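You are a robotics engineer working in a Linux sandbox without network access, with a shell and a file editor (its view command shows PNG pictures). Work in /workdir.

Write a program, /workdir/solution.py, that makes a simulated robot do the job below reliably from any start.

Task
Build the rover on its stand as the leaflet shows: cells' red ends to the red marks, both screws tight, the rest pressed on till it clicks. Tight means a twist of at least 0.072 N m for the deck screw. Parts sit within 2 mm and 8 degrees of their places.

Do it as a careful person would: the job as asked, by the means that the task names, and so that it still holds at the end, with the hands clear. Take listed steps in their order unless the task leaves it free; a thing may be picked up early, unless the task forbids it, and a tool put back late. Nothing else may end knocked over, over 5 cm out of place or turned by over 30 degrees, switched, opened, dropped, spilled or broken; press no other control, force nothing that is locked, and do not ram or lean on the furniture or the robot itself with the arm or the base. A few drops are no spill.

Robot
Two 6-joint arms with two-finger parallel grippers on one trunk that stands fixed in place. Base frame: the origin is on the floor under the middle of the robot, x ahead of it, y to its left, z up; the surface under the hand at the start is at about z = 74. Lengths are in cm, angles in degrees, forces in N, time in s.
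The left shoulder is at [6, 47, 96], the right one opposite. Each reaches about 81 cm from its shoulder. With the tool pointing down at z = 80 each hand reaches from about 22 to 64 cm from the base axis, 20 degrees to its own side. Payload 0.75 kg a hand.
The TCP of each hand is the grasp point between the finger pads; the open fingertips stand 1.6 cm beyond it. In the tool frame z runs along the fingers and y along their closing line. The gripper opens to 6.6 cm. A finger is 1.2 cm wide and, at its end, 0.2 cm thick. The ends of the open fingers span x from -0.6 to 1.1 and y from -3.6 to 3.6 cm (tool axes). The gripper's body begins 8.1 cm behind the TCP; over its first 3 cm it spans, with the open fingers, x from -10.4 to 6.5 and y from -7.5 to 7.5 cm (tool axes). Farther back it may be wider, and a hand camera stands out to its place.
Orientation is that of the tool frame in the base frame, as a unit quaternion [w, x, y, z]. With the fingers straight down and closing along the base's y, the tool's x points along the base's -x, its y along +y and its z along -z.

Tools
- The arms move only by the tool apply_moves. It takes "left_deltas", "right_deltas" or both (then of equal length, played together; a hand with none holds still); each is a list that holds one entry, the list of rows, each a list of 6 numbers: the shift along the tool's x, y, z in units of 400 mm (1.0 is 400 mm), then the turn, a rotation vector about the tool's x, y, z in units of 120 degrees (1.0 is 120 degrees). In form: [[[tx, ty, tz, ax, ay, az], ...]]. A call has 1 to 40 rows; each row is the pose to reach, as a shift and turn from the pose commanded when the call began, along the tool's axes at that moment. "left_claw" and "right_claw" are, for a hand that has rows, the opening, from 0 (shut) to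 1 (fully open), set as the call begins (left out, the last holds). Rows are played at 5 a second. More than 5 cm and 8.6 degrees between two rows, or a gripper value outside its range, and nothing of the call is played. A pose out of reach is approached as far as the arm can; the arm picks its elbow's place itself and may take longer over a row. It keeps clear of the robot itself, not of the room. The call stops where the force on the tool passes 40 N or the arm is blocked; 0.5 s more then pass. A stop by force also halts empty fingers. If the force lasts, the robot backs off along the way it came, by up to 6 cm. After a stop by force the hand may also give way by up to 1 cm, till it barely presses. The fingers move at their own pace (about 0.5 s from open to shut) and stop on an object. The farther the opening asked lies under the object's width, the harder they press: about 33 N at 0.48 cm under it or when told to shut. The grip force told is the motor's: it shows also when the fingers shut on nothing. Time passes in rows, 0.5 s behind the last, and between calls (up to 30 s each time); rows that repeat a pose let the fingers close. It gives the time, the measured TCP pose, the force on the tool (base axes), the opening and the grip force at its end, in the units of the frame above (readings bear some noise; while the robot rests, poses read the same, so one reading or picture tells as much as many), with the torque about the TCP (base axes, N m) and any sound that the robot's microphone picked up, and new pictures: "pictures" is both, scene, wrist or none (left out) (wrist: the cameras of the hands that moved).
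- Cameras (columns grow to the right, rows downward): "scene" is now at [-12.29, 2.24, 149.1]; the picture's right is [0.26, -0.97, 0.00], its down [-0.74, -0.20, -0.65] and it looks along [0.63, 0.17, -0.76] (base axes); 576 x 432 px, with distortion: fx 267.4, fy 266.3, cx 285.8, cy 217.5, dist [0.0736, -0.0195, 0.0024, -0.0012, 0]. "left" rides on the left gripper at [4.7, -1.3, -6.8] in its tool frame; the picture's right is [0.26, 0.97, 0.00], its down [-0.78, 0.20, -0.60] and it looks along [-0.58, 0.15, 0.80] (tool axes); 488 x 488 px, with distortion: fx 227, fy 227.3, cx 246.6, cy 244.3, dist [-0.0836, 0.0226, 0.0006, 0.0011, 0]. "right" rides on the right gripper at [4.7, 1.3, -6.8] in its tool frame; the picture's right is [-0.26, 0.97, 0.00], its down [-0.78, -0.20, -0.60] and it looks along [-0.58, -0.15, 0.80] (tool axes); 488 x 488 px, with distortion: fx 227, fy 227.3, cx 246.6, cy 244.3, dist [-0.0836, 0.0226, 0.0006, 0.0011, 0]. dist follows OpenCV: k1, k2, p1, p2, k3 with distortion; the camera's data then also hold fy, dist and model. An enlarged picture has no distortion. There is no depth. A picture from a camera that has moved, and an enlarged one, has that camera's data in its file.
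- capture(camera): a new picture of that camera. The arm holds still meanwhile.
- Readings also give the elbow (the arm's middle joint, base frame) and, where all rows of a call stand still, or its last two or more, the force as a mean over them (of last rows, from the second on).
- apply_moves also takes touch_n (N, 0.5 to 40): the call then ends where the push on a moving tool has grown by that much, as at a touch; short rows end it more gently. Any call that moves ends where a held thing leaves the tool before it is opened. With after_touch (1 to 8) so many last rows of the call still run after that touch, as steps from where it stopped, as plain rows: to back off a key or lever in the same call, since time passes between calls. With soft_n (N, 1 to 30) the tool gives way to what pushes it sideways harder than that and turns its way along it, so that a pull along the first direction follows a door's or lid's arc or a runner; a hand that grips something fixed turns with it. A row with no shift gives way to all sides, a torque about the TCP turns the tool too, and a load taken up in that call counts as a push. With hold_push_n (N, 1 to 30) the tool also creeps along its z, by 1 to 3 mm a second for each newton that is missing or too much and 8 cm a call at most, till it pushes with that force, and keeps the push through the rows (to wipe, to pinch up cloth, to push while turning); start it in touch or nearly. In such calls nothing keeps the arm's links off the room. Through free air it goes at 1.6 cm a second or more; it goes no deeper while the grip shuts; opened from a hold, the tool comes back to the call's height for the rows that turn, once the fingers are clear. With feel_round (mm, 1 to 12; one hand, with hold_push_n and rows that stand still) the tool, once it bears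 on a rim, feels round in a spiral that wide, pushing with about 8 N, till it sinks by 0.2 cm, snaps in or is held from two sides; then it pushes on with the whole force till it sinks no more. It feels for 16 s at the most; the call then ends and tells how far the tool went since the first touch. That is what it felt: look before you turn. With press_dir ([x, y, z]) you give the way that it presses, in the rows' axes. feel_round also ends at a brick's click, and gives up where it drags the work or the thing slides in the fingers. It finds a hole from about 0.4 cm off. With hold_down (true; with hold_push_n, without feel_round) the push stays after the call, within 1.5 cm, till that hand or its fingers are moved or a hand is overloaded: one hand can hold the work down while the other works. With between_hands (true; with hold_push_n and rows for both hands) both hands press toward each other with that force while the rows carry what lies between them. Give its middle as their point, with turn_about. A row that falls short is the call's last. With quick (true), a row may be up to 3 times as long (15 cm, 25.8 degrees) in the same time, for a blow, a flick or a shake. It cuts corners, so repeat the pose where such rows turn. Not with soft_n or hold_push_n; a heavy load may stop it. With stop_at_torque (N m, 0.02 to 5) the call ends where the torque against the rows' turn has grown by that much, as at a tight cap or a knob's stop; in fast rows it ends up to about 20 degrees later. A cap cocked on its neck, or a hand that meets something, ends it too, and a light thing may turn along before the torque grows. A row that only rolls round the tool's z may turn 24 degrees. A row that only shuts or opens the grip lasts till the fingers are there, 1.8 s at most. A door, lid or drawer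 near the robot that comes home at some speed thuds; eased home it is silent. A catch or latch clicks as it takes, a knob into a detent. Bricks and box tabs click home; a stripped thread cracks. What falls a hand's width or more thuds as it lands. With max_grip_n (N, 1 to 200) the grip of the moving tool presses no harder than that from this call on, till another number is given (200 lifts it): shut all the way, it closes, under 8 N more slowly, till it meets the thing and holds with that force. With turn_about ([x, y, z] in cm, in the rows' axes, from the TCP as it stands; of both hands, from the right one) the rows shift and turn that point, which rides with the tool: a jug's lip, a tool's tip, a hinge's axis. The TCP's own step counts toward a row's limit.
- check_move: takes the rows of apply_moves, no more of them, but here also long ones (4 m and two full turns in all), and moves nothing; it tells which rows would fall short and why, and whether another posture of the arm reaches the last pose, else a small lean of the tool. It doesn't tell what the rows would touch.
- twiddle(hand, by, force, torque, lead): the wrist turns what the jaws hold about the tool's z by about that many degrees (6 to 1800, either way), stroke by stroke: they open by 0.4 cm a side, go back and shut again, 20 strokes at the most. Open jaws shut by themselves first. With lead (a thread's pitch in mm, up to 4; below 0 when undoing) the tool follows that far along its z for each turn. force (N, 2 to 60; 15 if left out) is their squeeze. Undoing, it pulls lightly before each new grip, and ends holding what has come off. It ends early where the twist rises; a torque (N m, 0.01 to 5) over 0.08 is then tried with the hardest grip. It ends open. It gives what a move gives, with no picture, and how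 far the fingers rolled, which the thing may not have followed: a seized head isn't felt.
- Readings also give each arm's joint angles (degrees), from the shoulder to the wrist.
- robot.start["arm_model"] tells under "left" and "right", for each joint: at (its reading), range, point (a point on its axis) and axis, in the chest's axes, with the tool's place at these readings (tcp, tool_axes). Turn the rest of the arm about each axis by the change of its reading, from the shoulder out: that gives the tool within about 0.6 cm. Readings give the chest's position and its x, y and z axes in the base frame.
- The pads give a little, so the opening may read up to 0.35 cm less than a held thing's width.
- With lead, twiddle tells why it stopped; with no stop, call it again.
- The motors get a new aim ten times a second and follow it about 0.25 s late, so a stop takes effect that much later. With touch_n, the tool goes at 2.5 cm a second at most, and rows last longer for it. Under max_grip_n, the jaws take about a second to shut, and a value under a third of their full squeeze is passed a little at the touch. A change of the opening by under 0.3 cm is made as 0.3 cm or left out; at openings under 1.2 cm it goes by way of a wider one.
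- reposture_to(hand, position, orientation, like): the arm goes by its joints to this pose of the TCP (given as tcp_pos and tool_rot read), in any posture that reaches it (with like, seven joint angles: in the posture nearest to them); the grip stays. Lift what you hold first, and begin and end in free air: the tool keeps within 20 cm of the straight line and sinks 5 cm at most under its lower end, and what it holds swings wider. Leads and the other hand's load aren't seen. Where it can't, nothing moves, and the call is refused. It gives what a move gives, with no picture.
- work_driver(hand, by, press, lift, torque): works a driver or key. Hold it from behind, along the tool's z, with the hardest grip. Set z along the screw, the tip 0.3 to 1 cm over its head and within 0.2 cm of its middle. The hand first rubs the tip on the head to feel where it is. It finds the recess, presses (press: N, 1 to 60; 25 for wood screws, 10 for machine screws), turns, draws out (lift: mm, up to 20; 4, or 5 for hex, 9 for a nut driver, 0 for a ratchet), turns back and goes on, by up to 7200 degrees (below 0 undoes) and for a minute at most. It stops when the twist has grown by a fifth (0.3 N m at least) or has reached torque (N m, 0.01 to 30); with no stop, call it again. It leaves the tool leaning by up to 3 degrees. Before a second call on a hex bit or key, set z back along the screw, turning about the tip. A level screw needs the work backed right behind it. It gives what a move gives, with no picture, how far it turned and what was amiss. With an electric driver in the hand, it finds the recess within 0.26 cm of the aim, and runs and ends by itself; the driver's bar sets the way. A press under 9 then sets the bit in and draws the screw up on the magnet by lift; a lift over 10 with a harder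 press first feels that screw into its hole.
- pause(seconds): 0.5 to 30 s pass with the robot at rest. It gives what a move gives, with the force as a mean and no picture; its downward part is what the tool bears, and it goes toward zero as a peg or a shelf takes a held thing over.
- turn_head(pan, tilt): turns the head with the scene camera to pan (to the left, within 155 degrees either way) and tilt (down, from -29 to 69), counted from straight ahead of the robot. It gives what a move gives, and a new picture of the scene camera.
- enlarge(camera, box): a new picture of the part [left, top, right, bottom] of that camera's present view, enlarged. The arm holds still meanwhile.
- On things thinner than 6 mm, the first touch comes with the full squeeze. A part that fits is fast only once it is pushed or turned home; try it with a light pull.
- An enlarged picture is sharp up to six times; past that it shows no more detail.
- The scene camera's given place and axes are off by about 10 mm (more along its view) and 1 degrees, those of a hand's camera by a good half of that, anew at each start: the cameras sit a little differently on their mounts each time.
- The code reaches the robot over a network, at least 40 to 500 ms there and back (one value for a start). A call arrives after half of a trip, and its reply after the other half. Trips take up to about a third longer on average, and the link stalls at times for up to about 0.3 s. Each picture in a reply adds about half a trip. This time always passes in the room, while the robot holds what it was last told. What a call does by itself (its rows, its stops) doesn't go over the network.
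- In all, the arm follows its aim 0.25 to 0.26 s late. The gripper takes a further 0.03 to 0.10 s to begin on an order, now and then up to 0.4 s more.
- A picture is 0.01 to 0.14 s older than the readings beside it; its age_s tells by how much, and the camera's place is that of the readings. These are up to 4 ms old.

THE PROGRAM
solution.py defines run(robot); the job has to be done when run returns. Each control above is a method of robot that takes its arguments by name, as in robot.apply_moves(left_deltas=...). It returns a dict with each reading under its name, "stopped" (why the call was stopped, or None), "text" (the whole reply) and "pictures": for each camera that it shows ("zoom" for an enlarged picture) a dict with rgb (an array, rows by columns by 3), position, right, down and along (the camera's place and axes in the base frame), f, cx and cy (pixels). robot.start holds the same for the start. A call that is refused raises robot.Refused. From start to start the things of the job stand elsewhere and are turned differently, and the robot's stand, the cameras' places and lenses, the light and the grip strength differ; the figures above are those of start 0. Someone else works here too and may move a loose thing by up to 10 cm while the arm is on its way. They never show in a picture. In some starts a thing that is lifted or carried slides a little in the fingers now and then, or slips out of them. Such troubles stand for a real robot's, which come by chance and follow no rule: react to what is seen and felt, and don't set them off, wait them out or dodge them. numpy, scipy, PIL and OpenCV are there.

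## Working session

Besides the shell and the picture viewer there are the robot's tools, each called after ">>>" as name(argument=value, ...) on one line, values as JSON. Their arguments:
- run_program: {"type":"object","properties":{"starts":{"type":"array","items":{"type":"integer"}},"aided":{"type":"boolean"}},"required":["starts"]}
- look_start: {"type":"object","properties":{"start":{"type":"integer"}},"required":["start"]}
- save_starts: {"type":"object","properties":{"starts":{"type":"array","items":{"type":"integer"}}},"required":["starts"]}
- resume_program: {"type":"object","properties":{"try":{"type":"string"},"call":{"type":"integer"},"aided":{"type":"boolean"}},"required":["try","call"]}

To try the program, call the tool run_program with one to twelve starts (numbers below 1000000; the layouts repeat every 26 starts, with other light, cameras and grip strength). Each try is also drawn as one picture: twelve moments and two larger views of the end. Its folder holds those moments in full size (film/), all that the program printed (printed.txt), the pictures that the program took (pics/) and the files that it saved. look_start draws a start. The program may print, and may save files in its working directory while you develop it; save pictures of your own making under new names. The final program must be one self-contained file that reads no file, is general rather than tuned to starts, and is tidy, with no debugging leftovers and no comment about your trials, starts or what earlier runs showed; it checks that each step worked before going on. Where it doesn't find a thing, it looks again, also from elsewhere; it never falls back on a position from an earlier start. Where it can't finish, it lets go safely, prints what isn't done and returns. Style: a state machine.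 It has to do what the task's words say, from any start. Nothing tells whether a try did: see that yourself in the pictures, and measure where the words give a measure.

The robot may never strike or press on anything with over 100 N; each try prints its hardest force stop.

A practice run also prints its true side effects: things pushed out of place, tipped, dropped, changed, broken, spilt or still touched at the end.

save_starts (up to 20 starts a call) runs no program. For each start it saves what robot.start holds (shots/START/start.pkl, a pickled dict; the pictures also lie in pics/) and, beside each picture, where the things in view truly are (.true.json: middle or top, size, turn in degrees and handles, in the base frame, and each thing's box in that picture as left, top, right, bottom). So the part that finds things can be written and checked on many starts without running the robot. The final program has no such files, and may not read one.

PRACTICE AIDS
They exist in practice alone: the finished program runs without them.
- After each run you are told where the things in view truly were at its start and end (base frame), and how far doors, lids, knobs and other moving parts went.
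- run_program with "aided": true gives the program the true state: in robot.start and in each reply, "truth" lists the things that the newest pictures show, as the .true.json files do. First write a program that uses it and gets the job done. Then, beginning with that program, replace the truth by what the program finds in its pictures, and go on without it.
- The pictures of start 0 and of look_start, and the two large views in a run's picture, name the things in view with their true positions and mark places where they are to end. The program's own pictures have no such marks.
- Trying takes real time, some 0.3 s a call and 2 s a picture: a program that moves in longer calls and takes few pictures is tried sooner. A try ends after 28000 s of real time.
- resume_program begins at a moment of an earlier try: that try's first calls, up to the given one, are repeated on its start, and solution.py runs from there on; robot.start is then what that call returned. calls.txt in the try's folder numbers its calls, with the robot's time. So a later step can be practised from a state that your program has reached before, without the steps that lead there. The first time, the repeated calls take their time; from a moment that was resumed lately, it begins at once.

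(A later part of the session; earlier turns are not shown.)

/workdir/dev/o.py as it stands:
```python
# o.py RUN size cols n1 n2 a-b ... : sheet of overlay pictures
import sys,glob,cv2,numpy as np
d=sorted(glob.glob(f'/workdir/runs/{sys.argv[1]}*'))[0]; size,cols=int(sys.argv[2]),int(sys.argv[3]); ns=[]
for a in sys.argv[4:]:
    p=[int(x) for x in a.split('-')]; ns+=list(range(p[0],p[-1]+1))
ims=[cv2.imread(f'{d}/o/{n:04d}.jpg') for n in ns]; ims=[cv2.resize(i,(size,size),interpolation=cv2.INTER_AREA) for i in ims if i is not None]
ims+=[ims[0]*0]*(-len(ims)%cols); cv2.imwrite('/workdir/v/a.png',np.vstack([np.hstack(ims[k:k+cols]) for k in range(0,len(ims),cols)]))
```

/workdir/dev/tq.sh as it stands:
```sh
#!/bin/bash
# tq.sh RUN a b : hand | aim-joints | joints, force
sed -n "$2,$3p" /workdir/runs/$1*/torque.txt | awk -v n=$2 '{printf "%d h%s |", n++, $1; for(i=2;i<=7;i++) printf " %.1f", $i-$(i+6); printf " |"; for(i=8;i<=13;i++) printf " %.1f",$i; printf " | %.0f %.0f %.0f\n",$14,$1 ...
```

```bash
cd /workdir; cat src/f_bench.py
```

```text
# ---------------------------------------------------------------- the bench

class Thing:
    def __init__(self, kind, t, shape=None, margin=0.0):
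        self.kind, self.pose, self.shape, self.margin = kind, t, shape or SHAPES[kind], margin
        self.inspected, self.perched, self.vetted, self.driven, self.shifts = False, False, False, False, 0

    @property
    def centre(self):
        return apply(self.pose, self.shape.centre)

    @property
    def points(self):
        return apply(self.pose, self.shape.hull)


class Spheres:
    """A shape that is made of spheres, to keep clear of."""

    def __init__(self, centres, radii):
        self.centres, self.radii = centres, radii
        self.points = np.vstack([centres - radii[:, None], centres + radii[:, None]])

    def distance(self, points):
        return (cdist(points, self.centres) - self.radii).min(1)


def obstacles(arm, joints, opening=None):
    """An arm and its load at some joints, as things for the other arm to keep clear of."""
    centres, radii = arm.spheres(joints, opening, False)
    load = [Thing(arm.load.kind, arm.tips(joints) @ arm.held(), margin=0.5)] if arm.load else []
    return [Thing("arm", np.eye(4), Spheres(centres, radii + 0.7))] + load


def drawn(things):
    return [(thing.shape, thing.pose) for thing in things]


def gaps(things, centres, radii=0.0, most=3.0):
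    """How far spheres (..., 3) are from the nearest of the things."""
    flat, radii = centres.reshape(-1, 3), np.broadcast_to(radii, centres.shape[:-1]).ravel()
    out = np.full(len(flat), most)
    for thing in things:
        points = apply(thing.pose, thing.shape.points)
        near = np.arange(len(flat))
        for axis, low, high in zip(range(3), points.min(0), points.max(0)):
            near = near[abs(flat[near, axis] - (low + high) / 2) - thing.margin < (high - low) / 2 + radii[near] + out[near]]
        if len(near):
            distances = thing.shape.distance(apply(inv(thing.pose), flat[near]))
            out[near] = np.minimum(out[near], distances - radii[near] - thing.margin)
    return out.reshape(centres.shape[:-1])


def sweep(arm, start, goal):
    """The joints on a way between two postures: straight for the tool if the arm can do that."""
    joints = np.linspace(start, goal, int(abs(goal - start) @ [0.6, 0.6, 0.4, 0.25, 0.25, 0.15]) + 3)
    tools = forward(arm.hand, joints)
    tools[:, :3, 3] = np.linspace(tools[0, :3, 3], tools[-1, :3, 3], len(tools))
    straight = inverse(arm.hand, tools)
    least = min(0, joint_margin(start), joint_margin(goal)) - 0.01
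    feasible = joint_margin(straight).min() > least and abs(np.diff(straight, axis=0)).max() < 6
    return straight if feasible and not overtaxes(arm, straight) else joints


def overtaxes(arm, path):
    """Whether a path asks an overloaded shoulder to rise."""
    return np.minimum(np.diff(path[:, 1]), 0) @ arm.overloaded(path[:-1]) < -0.3


def reliefs(joints):
    """Postures near one that overloads the shoulder: the elbow raises the hand, and the wrist swings it in."""
    return [(*joints[:2], joints[2] - rise, roll, pitch, joints[5] + joints[3] - roll) for rise in (3, 6, 10)
            for roll, pitch in [joints[3:5], *itertools.product((-90, 90), (45, 65, 85, 105))]]


GRIP_DOUBTS, WATCH_DOUBTS, SLID_DOUBTS = np.array([(0.15, 0.04, 0.15, 1.5, 4, 1.5), (0.25, 0.1, 0.25, 2, 6, 2),
                                                   (0.6, 0.04, 0.6, 3, 18, 3)])
ASKEW = 1.5  # degrees


class Bench:
    """What is known about the things on the bench, and how the arms get round them."""

    def __init__(self, robot):
        self.robot, self.scene, self.eye = robot, Camera(robot, "scene"), None
        self.arms = [Arm(robot, hand) for hand in HANDS]
        self.arms[1].partner, self.arms[0].partner = self.arms
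        self.fixtures = self.body()
        self.loose, self.fitted, self.built, self.outline, self.holder, self.driver = [], [], None, None, None, None
        self.random, self.calibrated, self.askew, self.driver_home = np.random.default_rng(0), False, None, None

    @property
    def rover(self):
        return self.fitted[0].pose

    def body(self):
        """The robot's own trunk, where the arms' bases have turned out to be."""
        bases = [arm.base(arm.state) for arm in self.arms]
        return [Thing("platform", shift(*np.mean([base[:3, 3] for base in bases], 0)), margin=3.2)] + [
            Thing("turret", base @ shift(*SHOULDER[hand]), margin=2.2) for base, hand in zip(bases, HANDS)]

    def hiding(self, arm):
        """What of the arms may hide things from a hand's camera."""
        return arm.hiding() + ([] if arm.partner.parked else arm.partner.hiding())

    def things(self, without=()):
        return [thing for thing in self.fixtures + self.fitted + self.loose if thing not in without]

    def inside(self, places):
        """How far places lie within the part of the table on which the job is laid out."""
        return -(places[..., :2] @ self.outline[:, :2].T + self.outline[:, 2]).max(-1)

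    @staticmethod
    def allowed(places):
        return (places[:, 0] > 17) & (places[:, 0] < 80) & (abs(places[:, 1]) < 70)

    def overview(self):
        """One large view of the bench, put together from enlarged pictures of the scene camera."""
        focal, centre, image = 1200.0, np.array([1020.0, 620.0]), np.zeros((1000, 2040, 3), np.float32)

        def spread_out(picture, slopes):
            source = np.float32(slopes * picture["f"] + [picture["cx"] - 0.5, picture["cy"] - 0.5])
            return cv2.remap(picture["rgb"], source, None, cv2.INTER_CUBIC, borderMode=cv2.BORDER_REPLICATE)

        whole = self.scene.enlarged((np.array([(0, 0), (2040, 1000)]) - centre) / focal)
        for left, top in itertools.product(range(0, 2040, 510), range(0, 1000, 334)):
            tile = image[top:top + 334, left:left + 510]
            slopes = (np.dstack(np.meshgrid(*map(np.arange, tile.shape[1::-1]))) + [left, top] - centre) / focal
            picture = self.scene.enlarged(np.array([slopes[y, x] - 0.02 * np.array([2 * x + 1, 2 * y + 1])
                                                    for x in (0, -1) for y in (0, -1)]))
            tile[:] = spread_out(picture, slopes)
            tile *= np.median((spread_out(whole, slopes[::4, ::4]).sum(2) + 1.0) / (tile[::4, ::4].sum(2) + 1))
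        view = View(image, focal, centre, camera_pose(picture) if self.eye is None else self.eye)
        (left, top), (right, bottom) = view.pixels([(62, 30, TABLE_TOP), (32, -15, TABLE_TOP)]).astype(int)
        middle = image[top:bottom, left:right]
        self.scene.tint = table_tint(middle)
        view.image = image * np.float32(balanced(middle, self.scene.tint).mean((0, 1)) / middle.mean((0, 1)))
        return view

    def best_of(self, view, kind, guess_lists, reach, spread, least):
        fits = [locate(view, SHAPES[kind], guesses, reach, spread, drawn(self.things())) for guesses in guess_lists]
        best = max(filter(None, fits), key=lambda fit: fit.score, default=None)
        if not best or best.score < least:
            raise Trouble(f"the {kind} is not in sight")
        return best.pose

    def find_station(self, view):
        """Finds the chassis, levels the view by it, and finds the things that stay where they are."""
        del self.fixtures[3:], self.fitted[:]
        height = TABLE_TOP + PLATE_HEIGHT
        places = seeds(view, "teal", 9, height, drawn(self.things()), self.allowed, 4)
        seen = self.best_of(view, "chassis", [
            [shift(*place + (view.eye[:3, 3] - place) * nearer) @ spin(0, 0, yaw) for yaw in range(-110, -69, 5)
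             for nearer in (-0.03, 0, 0.03)] for place in places], 5, (3, 3, 3, 1, 1, 3), 0.6)
        place = view.ground(view.pixels(seen[None, :3, 3]), height)[0]
        rover = shift(*place) @ spin(0, 0, rotvec(seen)[2])
        self.eye = view.eye = rover @ inv(seen) @ view.eye
        self.add_to_rover(Thing("chassis", rover))
        self.fixtures.append(Thing("stand", rover))
        self.fixtures.append(Thing("leaflet", self.best_of(view, "leaflet", [
            [rover @ shift(x, y, -PLATE_HEIGHT) @ spin(0, 0, yaw) for yaw in range(-28, 29, 4)]
            for x in (-9, 0, 9) for y in (19, 28)], 7, (3, 3, 0.3, 0.5, 0.5, 3), 0.1)))
        places = seeds(view, "red", 7, TABLE_TOP + 18, drawn(self.things()), lambda p: p[:, 0] < 80, 3)
        holder = self.best_of(view, "driver in holder", [yawed("holder", [np.eye(4)], place, 8) for place in places],
                              4, (3, 3, 0.3, 0.5, 0.5, 10), 0.5)
        self.holder, self.driver = Thing("holder", holder), Thing("driver", holder @ IN_HOLDER)
        self.fixtures += [self.holder, self.driver]

    def candidates(self, view, kind, count, rests, least, hiding=()):
        """Up to so many parts of a kind that a view shows and that are not known yet, the likeliest first."""
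        small = kind == "screw"
        solid_things = [thing for thing in self.things() if thing.kind != "lump" or small]
        fits, found = [], []

        def allowed(places):
            return self.allowed(places) & (gaps(solid_things, places) > (0.9 if small else -9))

        for fit in search(view, kind, rests, drawn(self.things()) + list(hiding), allowed, count + 14):
            part = Thing(kind, laid(kind, fit.pose))
            seen = view.pixels(apply(fit.pose, part.shape.centre[None]))
            part.pose[:3, 3] += view.ground(seen, part.centre[2])[0] - part.centre
            if fit.score > least and gaps(solid_things, part.points).min() > (0.5 if small else -0.5):
                fits.append((fit.score, part))
                found = []
                for score, other in sorted(fits, key=lambda pair: -pair[0]):
                    if all(norm(other.centre - rival.centre) > 1 for _, rival in found):
                        found.append((score, other))
                if not small and sum(score > 0.8 for score, _ in found) >= count:
                    break
        return [part for _, part in found[:count]]

    def perched_candidates(self, view, kind, hiding):
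        """Parts of a kind that a view shows lying anyhow, on the table or on other things, the likeliest first."""
        shape, things, eye = SHAPES[kind], self.things(), view.eye[:3, 3]
        others, found, leaflet = drawn(things) + hiding, [], [thing for thing in things if thing.kind == "leaflet"]
        flat = np.array(yawed(kind, RESTS[kind], (0, 0), 5))[:, :3, :3]
        tipped = Rotation.from_rotvec(self.random.normal(0, 0.25, (400, 3))).as_matrix() @ self.random.choice(flat, 400)
        turns = np.vstack([tipped, Rotation.random(300, self.random).as_matrix()])
        outlines = (shape.hull - shape.centre) @ np.swapaxes(turns, 1, 2)
        for place in seeds(view, LOOKS[kind][0], patch_size(shape), TABLE_TOP, others, self.allowed, 3, True):
            centres = place + np.arange(0, 14, 0.3)[:, None] * unit(eye - place)
            points = centres[:, None, None] + outlines[:, ::2]
            sunk = np.minimum(gaps(things, points, most=0.1), points[..., 2] - TABLE_TOP).min(2) < -0.15
            lowest = np.minimum(len(centres) - sunk[::-1].argmax(0), len(centres) - 1) * sunk.any(0)
            guesses = [pose(rot, centres[k] - rot @ shape.centre) for rot, k in zip(turns, lowest)]
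            fit = locate(view, shape, guesses, 0.3 + 0.6 * shape.radius, (2, 2, 1, 15, 15, 15), others, 12)
            if (fit and fit.score > 0.5 and fit.share > 0.3 and gaps(leaflet, apply(fit.pose, shape.centre)) > 1.5
                    and not explained(view, shape, fit.pose, others)):
                found.append((fit.score, Thing(kind, fit.pose)))
                found[-1][1].perched = True
        return [part for _, part in sorted(found, key=lambda pair: -pair[0])]

    def missing(self, kind):
        return KIT[kind] - sum(thing.kind == kind for thing in self.things() + [arm.load for arm in self.arms if arm.load])

    def survey(self, view):
        """Finds the loose parts afresh."""
        self.loose = []
        self.fixtures = [thing for thing in self.fixtures if thing.kind != "lump"]
        for rests, least in ((USUAL_RESTS, 0.6), (RESTS, 0.52)):
            for kind in KIT:
                if kind == "bumper" and rests is USUAL_RESTS:
                    self.fixtures += [Thing("lump", np.eye(4), shape, -0.2)
                                      for shape in lumps(view, drawn(self.things()), self.allowed)]
                if self.missing(kind) > 0:
                    self.loose += self.candidates(view, kind, self.missing(kind), rests[kind], least)
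        if self.outline is None:
            edges = table_edges(view, self.rover[:3, 3], np.array([thing.centre for thing in self.loose + self.fixtures[3:7]]))
            self.outline = np.vstack([ConvexHull(np.vstack([thing.points[:, :2] for thing in self.things()[3:]])).equations,
                                      edges + 4.5 * EZ])

    def room(self, arm, joints, opening=None, without=()):
        """The least distance of an arm, at joints (..., 6), from the table, the things and the other arm."""
        other, (centres, radii) = arm.partner, arm.spheres(joints, opening)
        things = self.things(without) + ([] if other.parked else obstacles(other, other.joints))
        return np.minimum(gaps(things, centres, radii, 4.0), centres[..., 2] - radii - TABLE_TOP).min(-1)

    def route(self, arm, goal, opening=None):
        """Paths that lead an arm to a posture, clear of everything; a load is kept low and over the table."""
        if joint_margin(goal) < -2:
            raise Trouble(f"the {arm.hand} arm can't reach")
        ends = np.array([arm.joints, goal])
        end_room, end_places = self.room(arm, ends, opening), arm.tips(ends)[:, :3, 3]

        def spare(joints, wanted):
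            away = np.linalg.norm(arm.tips(joints)[:, None, :3, 3] - end_places, axis=2)
            near_ends = (end_room - 0.15 + away * np.maximum(0.15, 0.035 * away)).min(1)
            return self.room(arm, joints, opening) - np.minimum(wanted, near_ends)

        lifted = [arm.solve(shift(0, 0, up) @ tips) for tips in arm.tips(ends) for up in (2, 5, 10)]
        leaning = [q - (0, lean, 0, 0, 0, 0) for q in np.linspace(*ends, 5) for lean in (3, 7, 13, 21, 32)]
        stray = ends[0] + self.random.random((60, 6)) * (goal - ends[0]) + self.random.normal(
            (0, -12, 0, 0, 0, 0), (10, 12, 15, 25, 20, 25), (60, 6))
        ways = np.vstack([lifted, leaning, stray, *map(reliefs, ends[arm.overloaded(ends)])])
        ways = ways[joint_margin(ways) > 2]
        for wanted in (3.0, 2.0, 1.0, 0.3):
            nodes = np.vstack([ends, ways[spare(ways, wanted) > 0]])
            places = arm.tips(nodes)[:, :3, 3]
            costs = np.linalg.norm(places[:, None] - places, axis=2) + 0.1 * abs(nodes[:, None] - nodes).sum(2) + 2
            if arm.load:
                costs[:, 2:] += np.maximum(places[2:, 2] - end_places[:, 2].max(), 0) + 20 * (self.inside(places[2:]) < 0)
            queue, reached = [(0.0, 0.0, [0])], {}
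            for _ in range(400):
                while queue and queue[0][2][-1] in reached:
                    heapq.heappop(queue)
                if not queue:
                    break
                _, spent, trail = heapq.heappop(queue)
                last = trail[-1]
                path = sweep(arm, nodes[trail[-2]], nodes[last]) if last else None
                if last and ((wanted > 0.3 and overtaxes(arm, path)) or spare(path, wanted).min() < 0):
                    continue
                reached[last] = path
                if last == 1:
                    return [reached[k] for k in trail[1:]]
                for k in set(range(len(nodes))) - set(reached):
                    heapq.heappush(queue, (spent + costs[last, k] + costs[k, 1], spent + costs[last, k], trail + [k]))
        raise Trouble(f"there is no free way for the {arm.hand} arm")

    def go(self, arm, joints, opening=None):
        widest = arm.opening if opening is None else max(opening, arm.opening)
        paths = self.route(arm, joints, widest)
        arm.parked = False
        arm.follow(paths, opening=opening, room=lambda path: self.room(arm, path, widest))

    def park(self, arm):
        """Takes an arm out of the way and out of the scene camera's sight."""
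        rest = inverse(arm.hand, shift(32, SHOULDER[arm.hand][1] * 50 / 47, 112) @ spin(0, 180, 0))
        if not arm.parked and self.fitted:
            self.go(arm, rest)
        elif not arm.parked:
            arm.follow([sweep(arm, arm.joints, rest)])
        if not arm.in_step:
            arm.renew_aim()
        arm.parked = True

    def viewpoints(self, arm, point, distances, tilts=(0, 20, 40, 55)):
        """Free postures in which the fingers point at a place from some way off."""
        turns = [spin(0, 0, way) @ spin(0, 180 - tilt, 0) @ spin(0, 0, roll) for tilt in tilts
                 for way in range(0, 360 if tilt else 1, 30) for roll in range(0, 360, 30)]
        joints = arm.solve(np.array([shift(*point) @ t @ shift(0, 0, -d) for t in turns for d in distances]))
        joints = joints[(joint_margin(joints) > 8) & (joints[:, 2] > 30)]
        return joints[self.room(arm, joints) > 2.5]

    def go_and_face(self, arm, point, distances, like=None):
        """Brings a hand's camera to bear on a point, in a posture like a given one."""
        joints = self.viewpoints(arm, point, distances)
        if not len(joints):
            raise Trouble(f"the {arm.hand} arm can't get a view")
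        like = arm.joints if like is None else like
        self.go(arm, joints[(np.linalg.norm(joints - like, axis=1) + 100 * arm.tips(joints)[:, 2, 2]).argmin()])

    def see_fingers(self, arm):
        """Learns how a hand's camera sits from where it shows the fingertips."""
        (shape, tips), eye = arm.fingers()[0], arm.eye()

        def predict(state):
            return eye @ inv(arm.lens(state))

        view = arm.camera.look(eye, apply(tips, shape.points), 0.8)
        fit = locate(view, shape, [tips], 1.0, arm.spread(predict, shape.centre) + np.diag([0.01] * 3 + [0.1] * 3),
                     arm.fingers()[1:])
        if fit and fit.score > 0.6:
            arm.learn(predict, fit.pose, fit.information, shape.centre, (0.03, 0.5))

    def see(self, arm, shape, predict, points, hiding, least, view=None, vet=None):
        """Finds a shape whose pose depends on what is known of an arm, and learns from it. Gives the fit, or None."""
        expected, size = predict(arm.state), 0.8 if shape is SHAPES["bit"] else shape.radius
        spread = 2 * arm.spread(predict, shape.centre) + np.diag([0.03] * 3 + [0.3] * 3)
        reach = min(2 * np.sqrt(np.trace(spread[:3, :3])), 5)
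        view = view or arm.camera.look(arm.eye(), points, min(reach, 3))
        fit = None
        for count, tries in ((6, 3), (24, 8)):
            steps = [np.zeros(6), *self.random.multivariate_normal(np.zeros(6), spread, count)]
            found = locate(view, shape, [nudged(expected, apply(expected, shape.centre), step) for step in steps],
                           reach, spread, hiding, tries, True)
            fit = max(filter(None, (fit, found)), key=lambda some: some.score, default=None)
            if fit and fit.score > (0.68 if shape is self.built else 0.78):
                break
        if vet:
            vet(view, fit)
        if fit and shape is self.built and path_lengths(np.array([expected, fit.pose]), 0.22, 0.8)[0] < 1:
            least -= 0.14 if fit.share > 0.3 else 0.08
        if not fit or fit.score < least:
            return None
        sight = np.r_[apply(fit.pose, shape.centre) - view.eye[:3, 3], 0, 0, 0] * 0.025 / size
        noise = np.linalg.inv(fit.information + 1e-4 * np.eye(6)) + np.outer(sight, sight)
        arm.learn(predict, fit.pose, np.linalg.inv(noise), shape.centre, (0.012, 0.08 + 2.5 / size ** 2))
        return fit

    def see_rover(self, arm, view=None):
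        """Learns where an arm is from a view of the rover, unless that turns out to sit askew."""
        eye, rover, hiding = arm.eye(), self.rover, self.hiding(arm) + drawn(self.loose)

        def vet(view, fit):
            if not self.calibrated or (fit and fit.score > 0.56 and angle_between(fit.pose[:3, 2], EZ) < ASKEW):
                return
            for reach, yaws in ((0.8, [0]), (2.4, (0, -5, 5, -10, 10))):
                guesses = [rover @ spin(x, y, z) for z, x, y in itertools.product(yaws, (0, -3, 3), (0, -3, 3))]
                fit = locate(view, self.built, guesses, reach, (0.4 * reach,) * 2 + (0.4, 4, 4, 2 * reach), hiding, 6, True)
                if fit and fit.score > 0.6 and fit.share > 0.2:
                    if angle_between(fit.pose[:3, 2], EZ) > ASKEW:
                        self.askew = fit.pose
                        raise Trouble("the rover sits askew on its stand")
                    return arm.shaken(rover[:3, 3], 3 * reach)

        return self.see(arm, self.built, lambda state: eye @ inv(arm.eye(state)) @ rover, apply(rover, self.built.hull),
                        hiding, 0.56, view, vet)

    def see_load(self, arm, doubts):
        """Learns how the load sits in the fingers."""
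        eye, shape = arm.eye(), arm.load.shape
        arm.carry(arm.load, arm.held(), doubts)
        return self.see(arm, shape, lambda state: eye @ inv(arm.lens(state)) @ arm.held(state),
                        apply(arm.tips() @ arm.held(), shape.hull), arm.fingers() + drawn(self.things()),
                        0.6 if arm.load.kind == "screw" else 0.42)

    def see_bit(self, arm):
        """Learns where the tip of the driver is in the fingers."""
        eye, driver = arm.eye(), arm.tips() @ arm.held()
        return self.see(arm, SHAPES["bit"], lambda state: eye @ inv(arm.lens(state)) @ arm.held(state),
                        apply(driver, SHAPES["bit"].hull), arm.fingers() + [(SHAPES["handle"], driver)], 0.7)

    def watch_load(self, arm, view):
        """Learns where the load is, or the tip of the driver, from a view of the other hand's camera."""
        shape, least, hiding = arm.load.shape, 0.6, arm.fingers() + arm.partner.fingers() + drawn(self.things())
        if arm.load is self.driver:
            shape, least, hiding = SHAPES["bit"], 0.72, hiding + [(SHAPES["handle"], arm.tips() @ arm.held())]
        return self.see(arm, shape, lambda state: arm.tips(None, state) @ arm.held(state), None, hiding, least, view)

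    def see_part(self, arm, part, reach):
        """Finds a loose part anew within a reach of where it was; a wide reach allows for any turn. True if it is there."""
        eye, shape, kind = arm.eye(), part.shape, part.kind
        view = arm.camera.look(eye, part.points, reach + 0.4)
        guesses, toppled, slope = [part.pose], [], 10 if part.perched else 6 if kind in PROPPED else 1.5
        if reach > 1 and not part.perched:
            for t in yawed(kind, RESTS[kind], part.centre, 10 if shape.radius > 4 else 15):
                (guesses if angle_between(t[2, :3], laid(kind, part.pose)[2, :3]) < 5 else toppled).append(t)
        others, spread = arm.hiding() + drawn(self.things([part])), (reach, reach, 0.3 + 0.4 * part.perched, slope, slope, 10)
        fit, rival = (some and locate(view, shape, some, reach, spread, others, 6) for some in (guesses, toppled))
        fit = rival if rival and (not fit or rival.score > fit.score + 0.05) else fit
        if not fit or fit.score < (0.55 if kind == "screw" else 0.48) or fit.share < 0.25 or (
                part.perched and explained(view, shape, fit.pose, others)):
            return False
        mirror = fit.pose @ spin(0, 180, 0)
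        if kind == "motor" and abs(mirror[2, 2]) > 0.7 and shaft_sign(view, mirror) > shaft_sign(view, fit.pose) + 1:
            fit.pose = mirror
            if reach <= 1:
                part.pose, part.inspected = mirror, False
                return False
        seen, rest = inv(eye) @ fit.pose, laid(kind, fit.pose)
        part.perched &= path_lengths(np.array([rest, fit.pose]), 0.4, 8)[0] > 1
        if part.perched or kind in PROPPED:
            part.pose = untwisted(kind, fit.pose, part.pose)
        else:
            doubt = np.diag(np.square([30, 30, 1.0 if kind == "screw" else 0.08, 1.5, 1.5, 90]))
            doubt += np.linalg.inv(fit.information + 1e-4 * np.eye(6))
            arm.learn(lambda state: eye @ inv(arm.eye(state)) @ rest, fit.pose, np.linalg.inv(doubt), shape.centre)
            part.pose = laid(kind, arm.eye() @ seen)
            ray = apply(arm.eye() @ seen, shape.centre) - arm.eye()[:3, 3]
            part.pose[:3, 3] += arm.eye()[:3, 3] + ray * (part.centre[2] - arm.eye()[2, 3]) / ray[2] - part.centre
        part.inspected = True
        return True

    def add_to_rover(self, part):
        self.fitted.append(part)
        self.built = Shape([piece for thing in self.fitted if thing.kind != "screw"
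                            for piece in moved(inv(self.rover) @ thing.pose, SOLIDS[thing.kind])])
```

```bash
cd /workdir; n=$(head -673 runs/061_start43/calls.txt | grep -c apply_moves); echo $n; dev/tq.sh 061_start43 $((n-12)) $((n+6)); python3 dev/o.py 061_start43 500 3 207-212
```

```text
472
460 h1 | -0.2 -0.1 -0.2 0.4 -0.5 -0.6 | 42.5 47.5 73.1 21.4 57.5 -91.3 | -2 -2 7
461 h1 | 0.0 0.4 -0.9 -0.1 -0.2 -0.4 | 42.5 47.5 73.0 21.7 57.1 -91.5 | -7 -8 10
462 h1 | 0.0 0.4 -0.2 -0.1 -0.4 -0.3 | 42.5 47.9 72.3 21.6 57.6 -91.6 | -9 -8 11
463 h1 | 0.1 0.6 0.7 -0.5 -0.2 -0.1 | 42.5 47.9 72.5 21.9 57.1 -91.5 | 2 2 16
464 h1 | 0.0 -3.5 -0.2 0.1 0.4 0.3 | 42.5 45.9 72.9 20.7 59.4 -90.3 | 10 9 -8
465 h1 | -0.2 -0.1 -0.1 0.5 -0.4 -0.8 | 42.1 47.4 73.6 23.2 57.1 -92.7 | 0 0 9
466 h1 | -0.2 0.3 -0.1 0.0 -0.4 -0.6 | 42.0 47.4 73.6 23.4 56.9 -93.2 | -6 -6 10
467 h1 | -0.0 0.7 -0.1 -0.3 -0.4 -0.1 | 42.0 47.5 73.5 23.6 56.8 -93.7 | -7 -6 15
468 h1 | 0.1 1.0 0.0 -0.4 -0.2 0.1 | 42.0 47.5 73.5 23.5 56.6 -93.3 | -7 -6 15
469 h1 | -0.2 -0.7 -0.6 1.1 0.3 0.1 | 10.2 40.4 73.3 67.6 81.1 67.0 | -12 -2 -2
470 h1 | -0.1 -0.9 0.2 1.2 -0.3 -0.6 | 10.1 41.6 73.3 67.7 81.0 65.8 | -3 -1 -1
471 h1 | 0.1 -3.3 -0.4 1.1 0.1 -0.6 | 10.2 41.5 72.9 67.8 80.4 65.7 | 9 1 -7
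472 h1 | -0.1 -0.7 -0.1 0.8 0.2 0.1 | 10.1 41.5 73.5 68.1 80.6 65.0 | 2 0 0
473 h1 | 0.1 -0.8 -0.6 0.6 0.2 0.2 | 10.2 41.6 73.1 67.8 80.3 65.5 | -8 -1 -2
474 h1 | -0.2 -3.3 0.2 1.0 0.1 -0.2 | 10.2 41.6 73.1 67.8 80.7 65.8 | 8 3 -6
475 h1 | -0.1 -0.7 -0.1 1.1 0.2 -0.2 | 10.2 42.2 73.8 67.9 80.0 64.5 | -1 -1 -0
476 h1 | -0.1 -0.8 -0.4 0.9 0.0 -0.3 | 10.2 43.0 73.8 68.3 79.9 63.8 | -12 -2 -1
477 h1 | -0.0 -0.6 -0.7 0.9 0.1 -0.1 | 10.1 48.2 74.7 69.3 77.9 57.7 | -4 -1 0
478 h1 | 0.0 -0.3 -0.0 0.2 -0.2 0.1 | 10.1 48.3 74.6 69.2 78.0 57.8 | -10 -1 4
```

View /workdir/v/a.png

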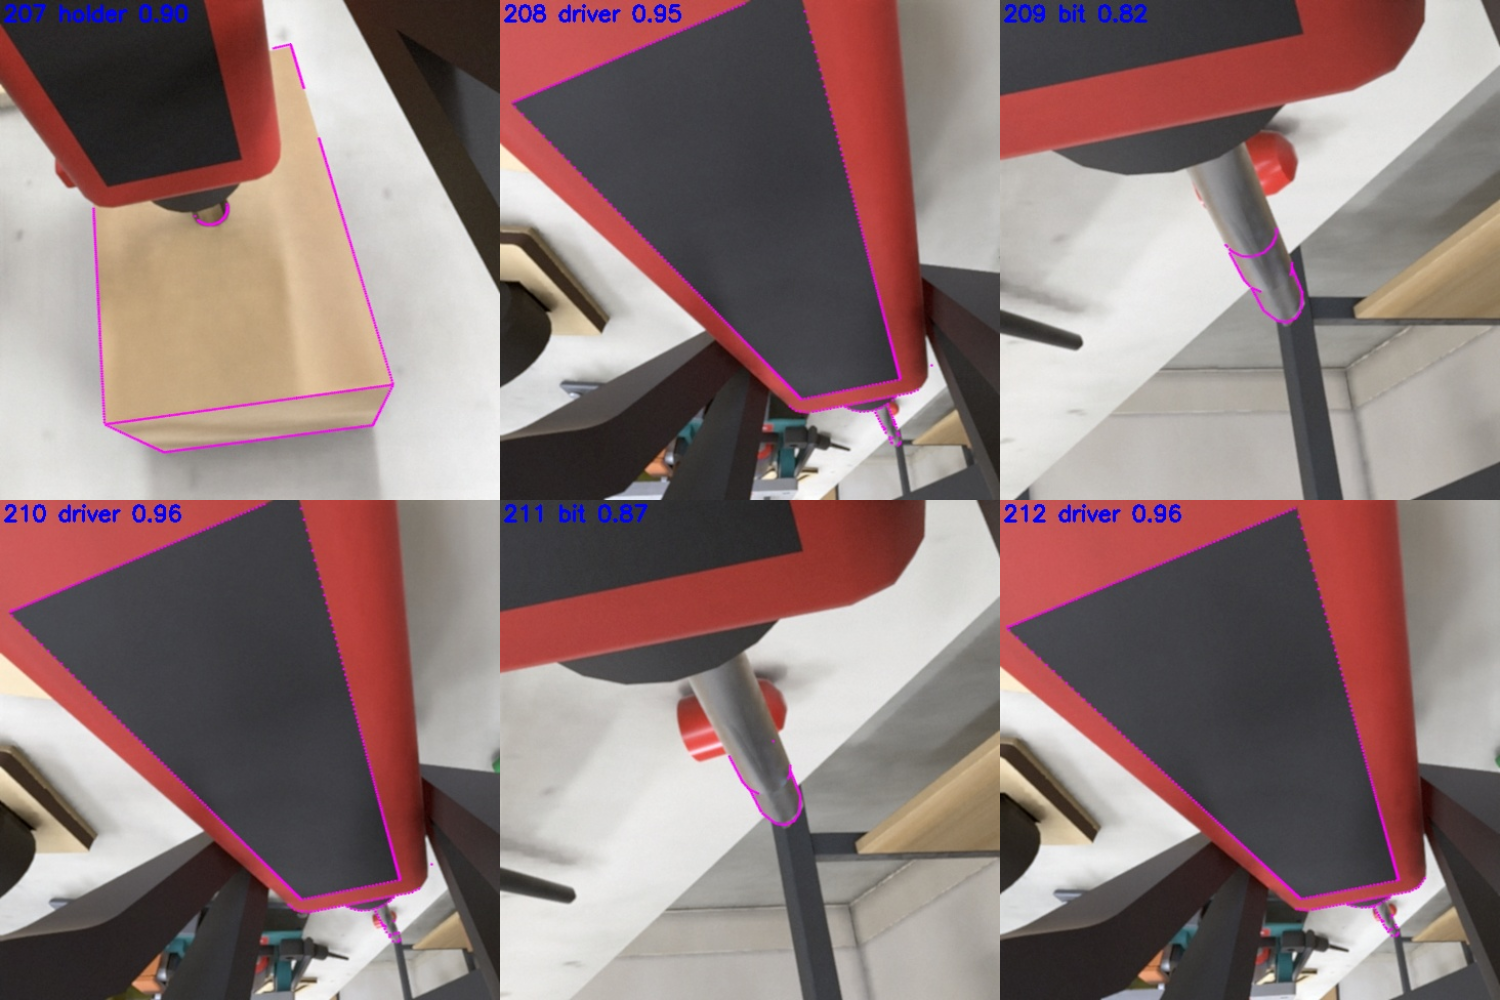

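```bash
cd /workdir; grep -v "CK call\| P " runs/061_start47/notes.txt | awk '/^choose .* screw/{f=1} f' | cut -c1-170 | head -150
```

```text
choose t1135 w695 screw
pick t1135 w699 screw right cost 6.3 direct True screw tilt 11>70 w0.9 at [ 33. -18.  74.]
   #154 screw 0.78 sh1.00 [ 0.04  0.07 -0.25  0.63  0.55  1.39] n1 r0.8 0.3s
   #155 screw 0.78 sh1.00 [-0.18  0.06 -0.96  1.03 -0.68 -0.62] n1 r0.8 0.4s
  touch -0.12
   #156 screw 0.78 sh1.00 [ 0.04 -0.   -0.05  0.3   0.94  1.8 ] n1 r0.5 0.4s
  off [0.14 0.06 0.13]
carry t1162 w708 screw
   #157 screw 0.85 sh0.87 [-0.19  0.04 -0.52 -4.66  3.06  0.52] n7 r0.9 0.8s
   #158 screw 0.63 sh0.95 [-0.1  -0.03 -0.05  0.24  0.31 -0.91] n7 r0.9 0.7s
   #159 screw 0.63 sh0.95 [-0.1  -0.03 -0.05  0.24  0.31 -0.91] n25 r0.9 1.6s
insert t1174 w717 screw
   #160 built 0.63 sh0.88 [-0.03  0.   -0.03 -0.22 -0.24 -0.12] n7 r0.8 0.3s
   #161 built 0.63 sh0.88 [-0.05  0.   -0.03 -0.19 -0.21 -0.13] n25 r0.8 0.7s
  hold 15 [ 0.48 -0.28  4.12] 14
   #162 built 0.73 sh0.79 [-0.08 -0.03  0.04  1.08  0.17  0.01] n7 r0.8 0.4s
   #163 built 0.59 sh0.53 [ 0.01  0.02 -0.04 -0.03 -0.06  0.09] n7 r0.7 1.1s
   #164 built 0.59 sh0.53 [ 0.01  0.02 -0.04 -0.03 -0.06  0.09] n25 r0.7 1.2s
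 R aim [0 0 0]: m [ -4  -4 112] 0.4 F [ 4  8 -5] g 0.78 27.8  #164
 R 0.35: m [-4  9 51] 0.4 F [-2 -8  4] g 0.78 28.5  #164
 R 0: m [ 2 11 11] 0.4 F [ -1 -10   5] g 0.78 28.1  #164
check t1214 w747 screw
   #165 built 0.53 sh0.50 [-0.01  0.03 -0.03 -0.04 -0.08  0.24] n7 r0.7 1.0s
   #166 built 0.53 sh0.50 [-0.01  0.03 -0.03 -0.04 -0.08  0.24] n25 r0.7 2.0s
   #167 built 0.53 sh0.49 [-0.01  0.03 -0.03 -0.03 -0.08  0.25] n9 r0.8 1.7s
   #168 built 0.53 sh0.49 [-0.01  0.03 -0.03 -0.03 -0.08  0.25] n45 r2.4 1.3s
   #169 screw 0.61 sh0.75 [ 0.05  0.01 -0.09 -0.35  2.22  2.14] n1 r0.7 0.3s
  check (np.float64(0.61), array([-0.01,  0.06, -0.09, -2.22, -0.35,  2.14]))
choose t1227 w759 screw
pick t1227 w764 screw right cost 15.7 direct False screw tilt 20>23 w0.9 at [37. -4. 74.]
   #170 screw 0.65 sh1.00 [ 0.21 -0.03 -0.24 -0.14 -0.45 -3.68] n1 r0.8 0.6s
   #171 screw 0.73 sh1.00 [-0.07 -0.01 -0.21 -0.57 -0.41 -0.07] n1 r0.8 0.3s
  touch -0.11
   #172 screw 0.77 sh1.00 [-0.08  0.06 -0.25 -0.39  0.15  0.16] n1 r0.5 0.5s
  off [0.02 0.06 0.28]
carry t1262 w776 screw
   #173 screw 0.85 sh0.86 [-0.09 -0.03 -0.06 -0.79 -2.99 -1.09] n7 r0.9 0.8s
set_down t1262 w779 screw
   #174 screw 0.68 sh0.99 [-0.03  0.32 -0.63 -2.25 -0.94 -2.92] n25 r1.5 0.5s
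   #175 screw 0.51 sh1.00 [ 0.42 -0.2  -0.51  0.91 -0.58 -1.65] n2 r1.5 0.3s
choose t1278 w786 screw
pick t1278 w790 screw right cost 11.0 direct True screw tilt 11>70 w0.9 at [ 48. -17.  74.]
   #176 screw 0.69 sh1.00 [-0.13  0.37  0.2  -0.46 -0.65  2.06] n1 r0.8 0.3s
   #177 screw 0.69 sh1.00 [ 0.01 -0.16  0.37 -1.22 -0.32 -0.29] n1 r0.8 0.3s
  !! Trouble("the hand can't get at the screw")
recover t1291 w794 screw
choose t1296 w795 screw
pick t1296 w800 screw right cost 11.9 direct True screw tilt 11>70 w0.9 at [ 48. -17.  74.]
   #178 screw 0.72 sh1.00 [ 0.23 -0.25  0.3  -0.46  0.    0.36] n1 r0.8 0.3s
   #179 screw 0.69 sh1.00 [-0.01 -0.08  0.32 -0.64 -0.47 -0.06] n1 r0.8 0.3s
  !! Trouble("the hand can't get at the screw")
recover t1307 w804 screw
choose t1312 w805 screw
pick t1312 w810 screw right cost 16.4 direct False screw tilt 4>11 w0.9 at [ 48. -17.  74.]
   #180 screw 0.70 sh1.00 [ 0.32 -0.53  0.5  -0.99  0.04  0.  ] n1 r0.8 0.4s
   #181 screw 0.69 sh1.00 [-0.03  0.22 -0.27 -0.43 -1.19 -2.6 ] n1 r0.8 0.5s
  !! Trouble("the hand can't get at the screw")
recover t1324 w815 screw
choose t1328 w816 screw
pick t1328 w820 screw right cost 17.2 direct False screw tilt 4>11 w0.9 at [ 48. -17.  74.]
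   #182 screw 0.70 sh1.00 [ 0.15 -0.15  0.44 -0.56  0.42  2.38] n1 r0.8 0.5s
   #183 screw 0.68 sh1.00 [-0.03 -0.09  0.42  0.64  0.55 -0.74] n1 r0.8 0.5s
  !! Trouble("the hand can't get at the screw")
recover t1340 w825 screw
choose t1344 w826 screw
pick t1344 w832 screw right cost 18.0 direct False screw tilt 20>23 w0.9 at [ 48. -17.  74.]
   #184 screw 0.66 sh1.00 [ 0.33 -0.49  0.37 -4.04 -2.1   1.39] n1 r0.8 0.2s
   #185 screw 0.66 sh1.00 [-0.07  0.31 -0.26 -1.99 -1.44 -2.  ] n1 r0.8 0.3s
  !! Trouble('something blocks the right arm')
recover t1366 w839 screw
choose t1370 w841 screw
pick t1370 w848 screw right cost 19.6 direct False screw tilt 10>15 w0.9 at [ 49. -17.  74.]
   #186 screw 0.67 sh1.00 [ 0.23 -0.11  0.79 -4.19 -0.58 -0.95] n1 r0.8 0.3s
   #187 screw 0.69 sh1.00 [-0.03 -0.21  0.86 -3.58 -0.92  0.15] n1 r0.8 0.3s
  !! Trouble('something blocks the right arm')
recover t1392 w857 screw
choose t1396 w859 screw
pick t1396 w866 screw right cost 19.6 direct False screw tilt 10>15 w0.9 at [ 49. -17.  74.]
   #188 screw 0.68 sh1.00 [ 0.29 -0.15  0.84 -3.97 -1.03  0.12] n1 r0.8 0.3s
   #189 screw 0.69 sh1.00 [-0.08 -0.21  0.83 -3.68 -0.77 -0.06] n1 r0.8 0.3s
  !! Trouble('something blocks the right arm')
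recover t1418 w875 screw
choose t1422 w877 screw
pick t1422 w884 screw right cost 21.1 direct False screw tilt 4>11 w0.9 at [ 49. -16.  74.]
   #190 screw 0.64 sh1.00 [ 0.14 -0.07  0.58 -2.47  0.31 -1.4 ] n1 r0.8 0.4s
   #191 screw 0.69 sh1.00 [ 0.01 -0.1   0.44  0.27  0.39  3.55] n1 r0.8 0.5s
  !! Trouble('something blocks the right arm')
recover t1444 w894 screw
choose t1449 w896 screw
pick t1449 w904 screw right cost 21.1 direct False screw tilt 4>11 w0.9 at [ 49. -16.  74.]
   #192 screw 0.69 sh1.00 [ 0.45 -0.1   0.5  -0.63  0.17  0.65] n1 r0.8 0.4s
   #193 screw 0.74 sh1.00 [-0.06  0.02  0.15  0.53 -0.17 -1.33] n1 r0.8 0.4s
  !! Trouble('something blocks the right arm')
recover t1471 w914 screw
choose t1475 w916 screw
pick t1475 w922 screw right cost 22.6 direct False screw tilt 20>23 w0.9 at [ 50. -16.  74.]
   #194 screw 0.63 sh1.00 [ 0.43 -0.13  0.37 -3.85 -1.69  1.66] n1 r0.8 0.4s
   #195 screw 0.66 sh1.00 [-0.1  -0.01  0.53 -0.86  0.08  1.02] n1 r0.8 0.4s
  !! Trouble("the hand can't get at the screw")
recover t1489 w928 screw
choose t1494 w934 screw
finish t1494 w934 screw
```

```bash
cd /workdir; python3 dev/o.py 061_start47 380 4 173-184; cat runs/061_start47/printed.txt | tail -5; grep -n "def lumps" -A38 src/d_vision.py
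```

```text
pick: something blocks the right arm
pick: something blocks the right arm
pick: something blocks the right arm
pick: the hand can't get at the screw
Not done: a screw is not tight
416:def lumps(view, others, allowed):
417-    """Shapes for what else lies on the table: low wooden rests, and soft things."""
418-    small = view.patch((0, 0), view.size, 0.5)
419-    free, out = small.unexplained(others, 1), []
420-    for colour, seen_height, height in (("wood", 0.7, 1.2), ("teal", 2.0, 5.0)):
421-        mask = np.uint8(likeness(small.hsv, COLOURS.index(colour)) > 0.6) * free
422-        mask = cv2.morphologyEx(cv2.morphologyEx(mask, cv2.MORPH_OPEN, np.ones((3, 3))), cv2.MORPH_CLOSE, np.ones((5, 5)))
423-        for contour in cv2.findContours(mask, cv2.RETR_EXTERNAL, cv2.CHAIN_APPROX_SIMPLE)[0]:
424-            hull = cv2.convexHull(contour)[:, 0]
425-            low, high = (np.float32(small.ground(hull, TABLE_TOP + z)[:, :2]) for z in (0, seen_height))
426-            area, outline = cv2.intersectConvexConvex(low, high) if len(hull) > 2 else (0, None)
427-            if 3 < area < 900 and np.ptp(low, axis=0).max() < 45 and allowed(np.c_[low, low[:, 0]]).any():
428-                out.append(Shape(prism(outline[:, 0], (TABLE_TOP, TABLE_TOP + height), colour)))
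429-    return out
430-
431-
432-def table_edges(view, middle, on_it):
433-    """The edges of the table that show before and beside a place on it, as rows of an outward normal and an offset."""
434-    image, edges = cv2.GaussianBlur(view.image, (0, 0), 1), []
435-    for way in (180, 90, -90):
436-        found = []
437-        for t in (shift(*middle[:2], TABLE_TOP) @ spin(0, 0, way + yaw) for yaw in range(-8, 9)):
438-            out = np.sort(apply(inv(t), on_it)[:, 0])[-3] + np.arange(-1, 25, 0.3)
439-            grid = apply(t, np.dstack(np.meshgrid(out, np.arange(-17, 18), 0)))
440-            _, saturation, value = tones(cv2.remap(image, np.float32(view.pixels(grid)), None, cv2.INTER_LINEAR)).T
441-            drop = (ramp((value[:-12] - value[3:-9]) / 0.1 - 0.4) * (value[:-12] > 0.72) * (saturation[12:] < 0.3)).mean(1)
442-            found.append((drop.max(), *t[:2, 0], -t[:2, 0] @ middle[:2] - out[drop.argmax() + 1]))
443-        edges += [max(found)[1:]] if max(found)[0] > 0.4 else []
444-    return np.reshape(edges, (-1, 3))
```

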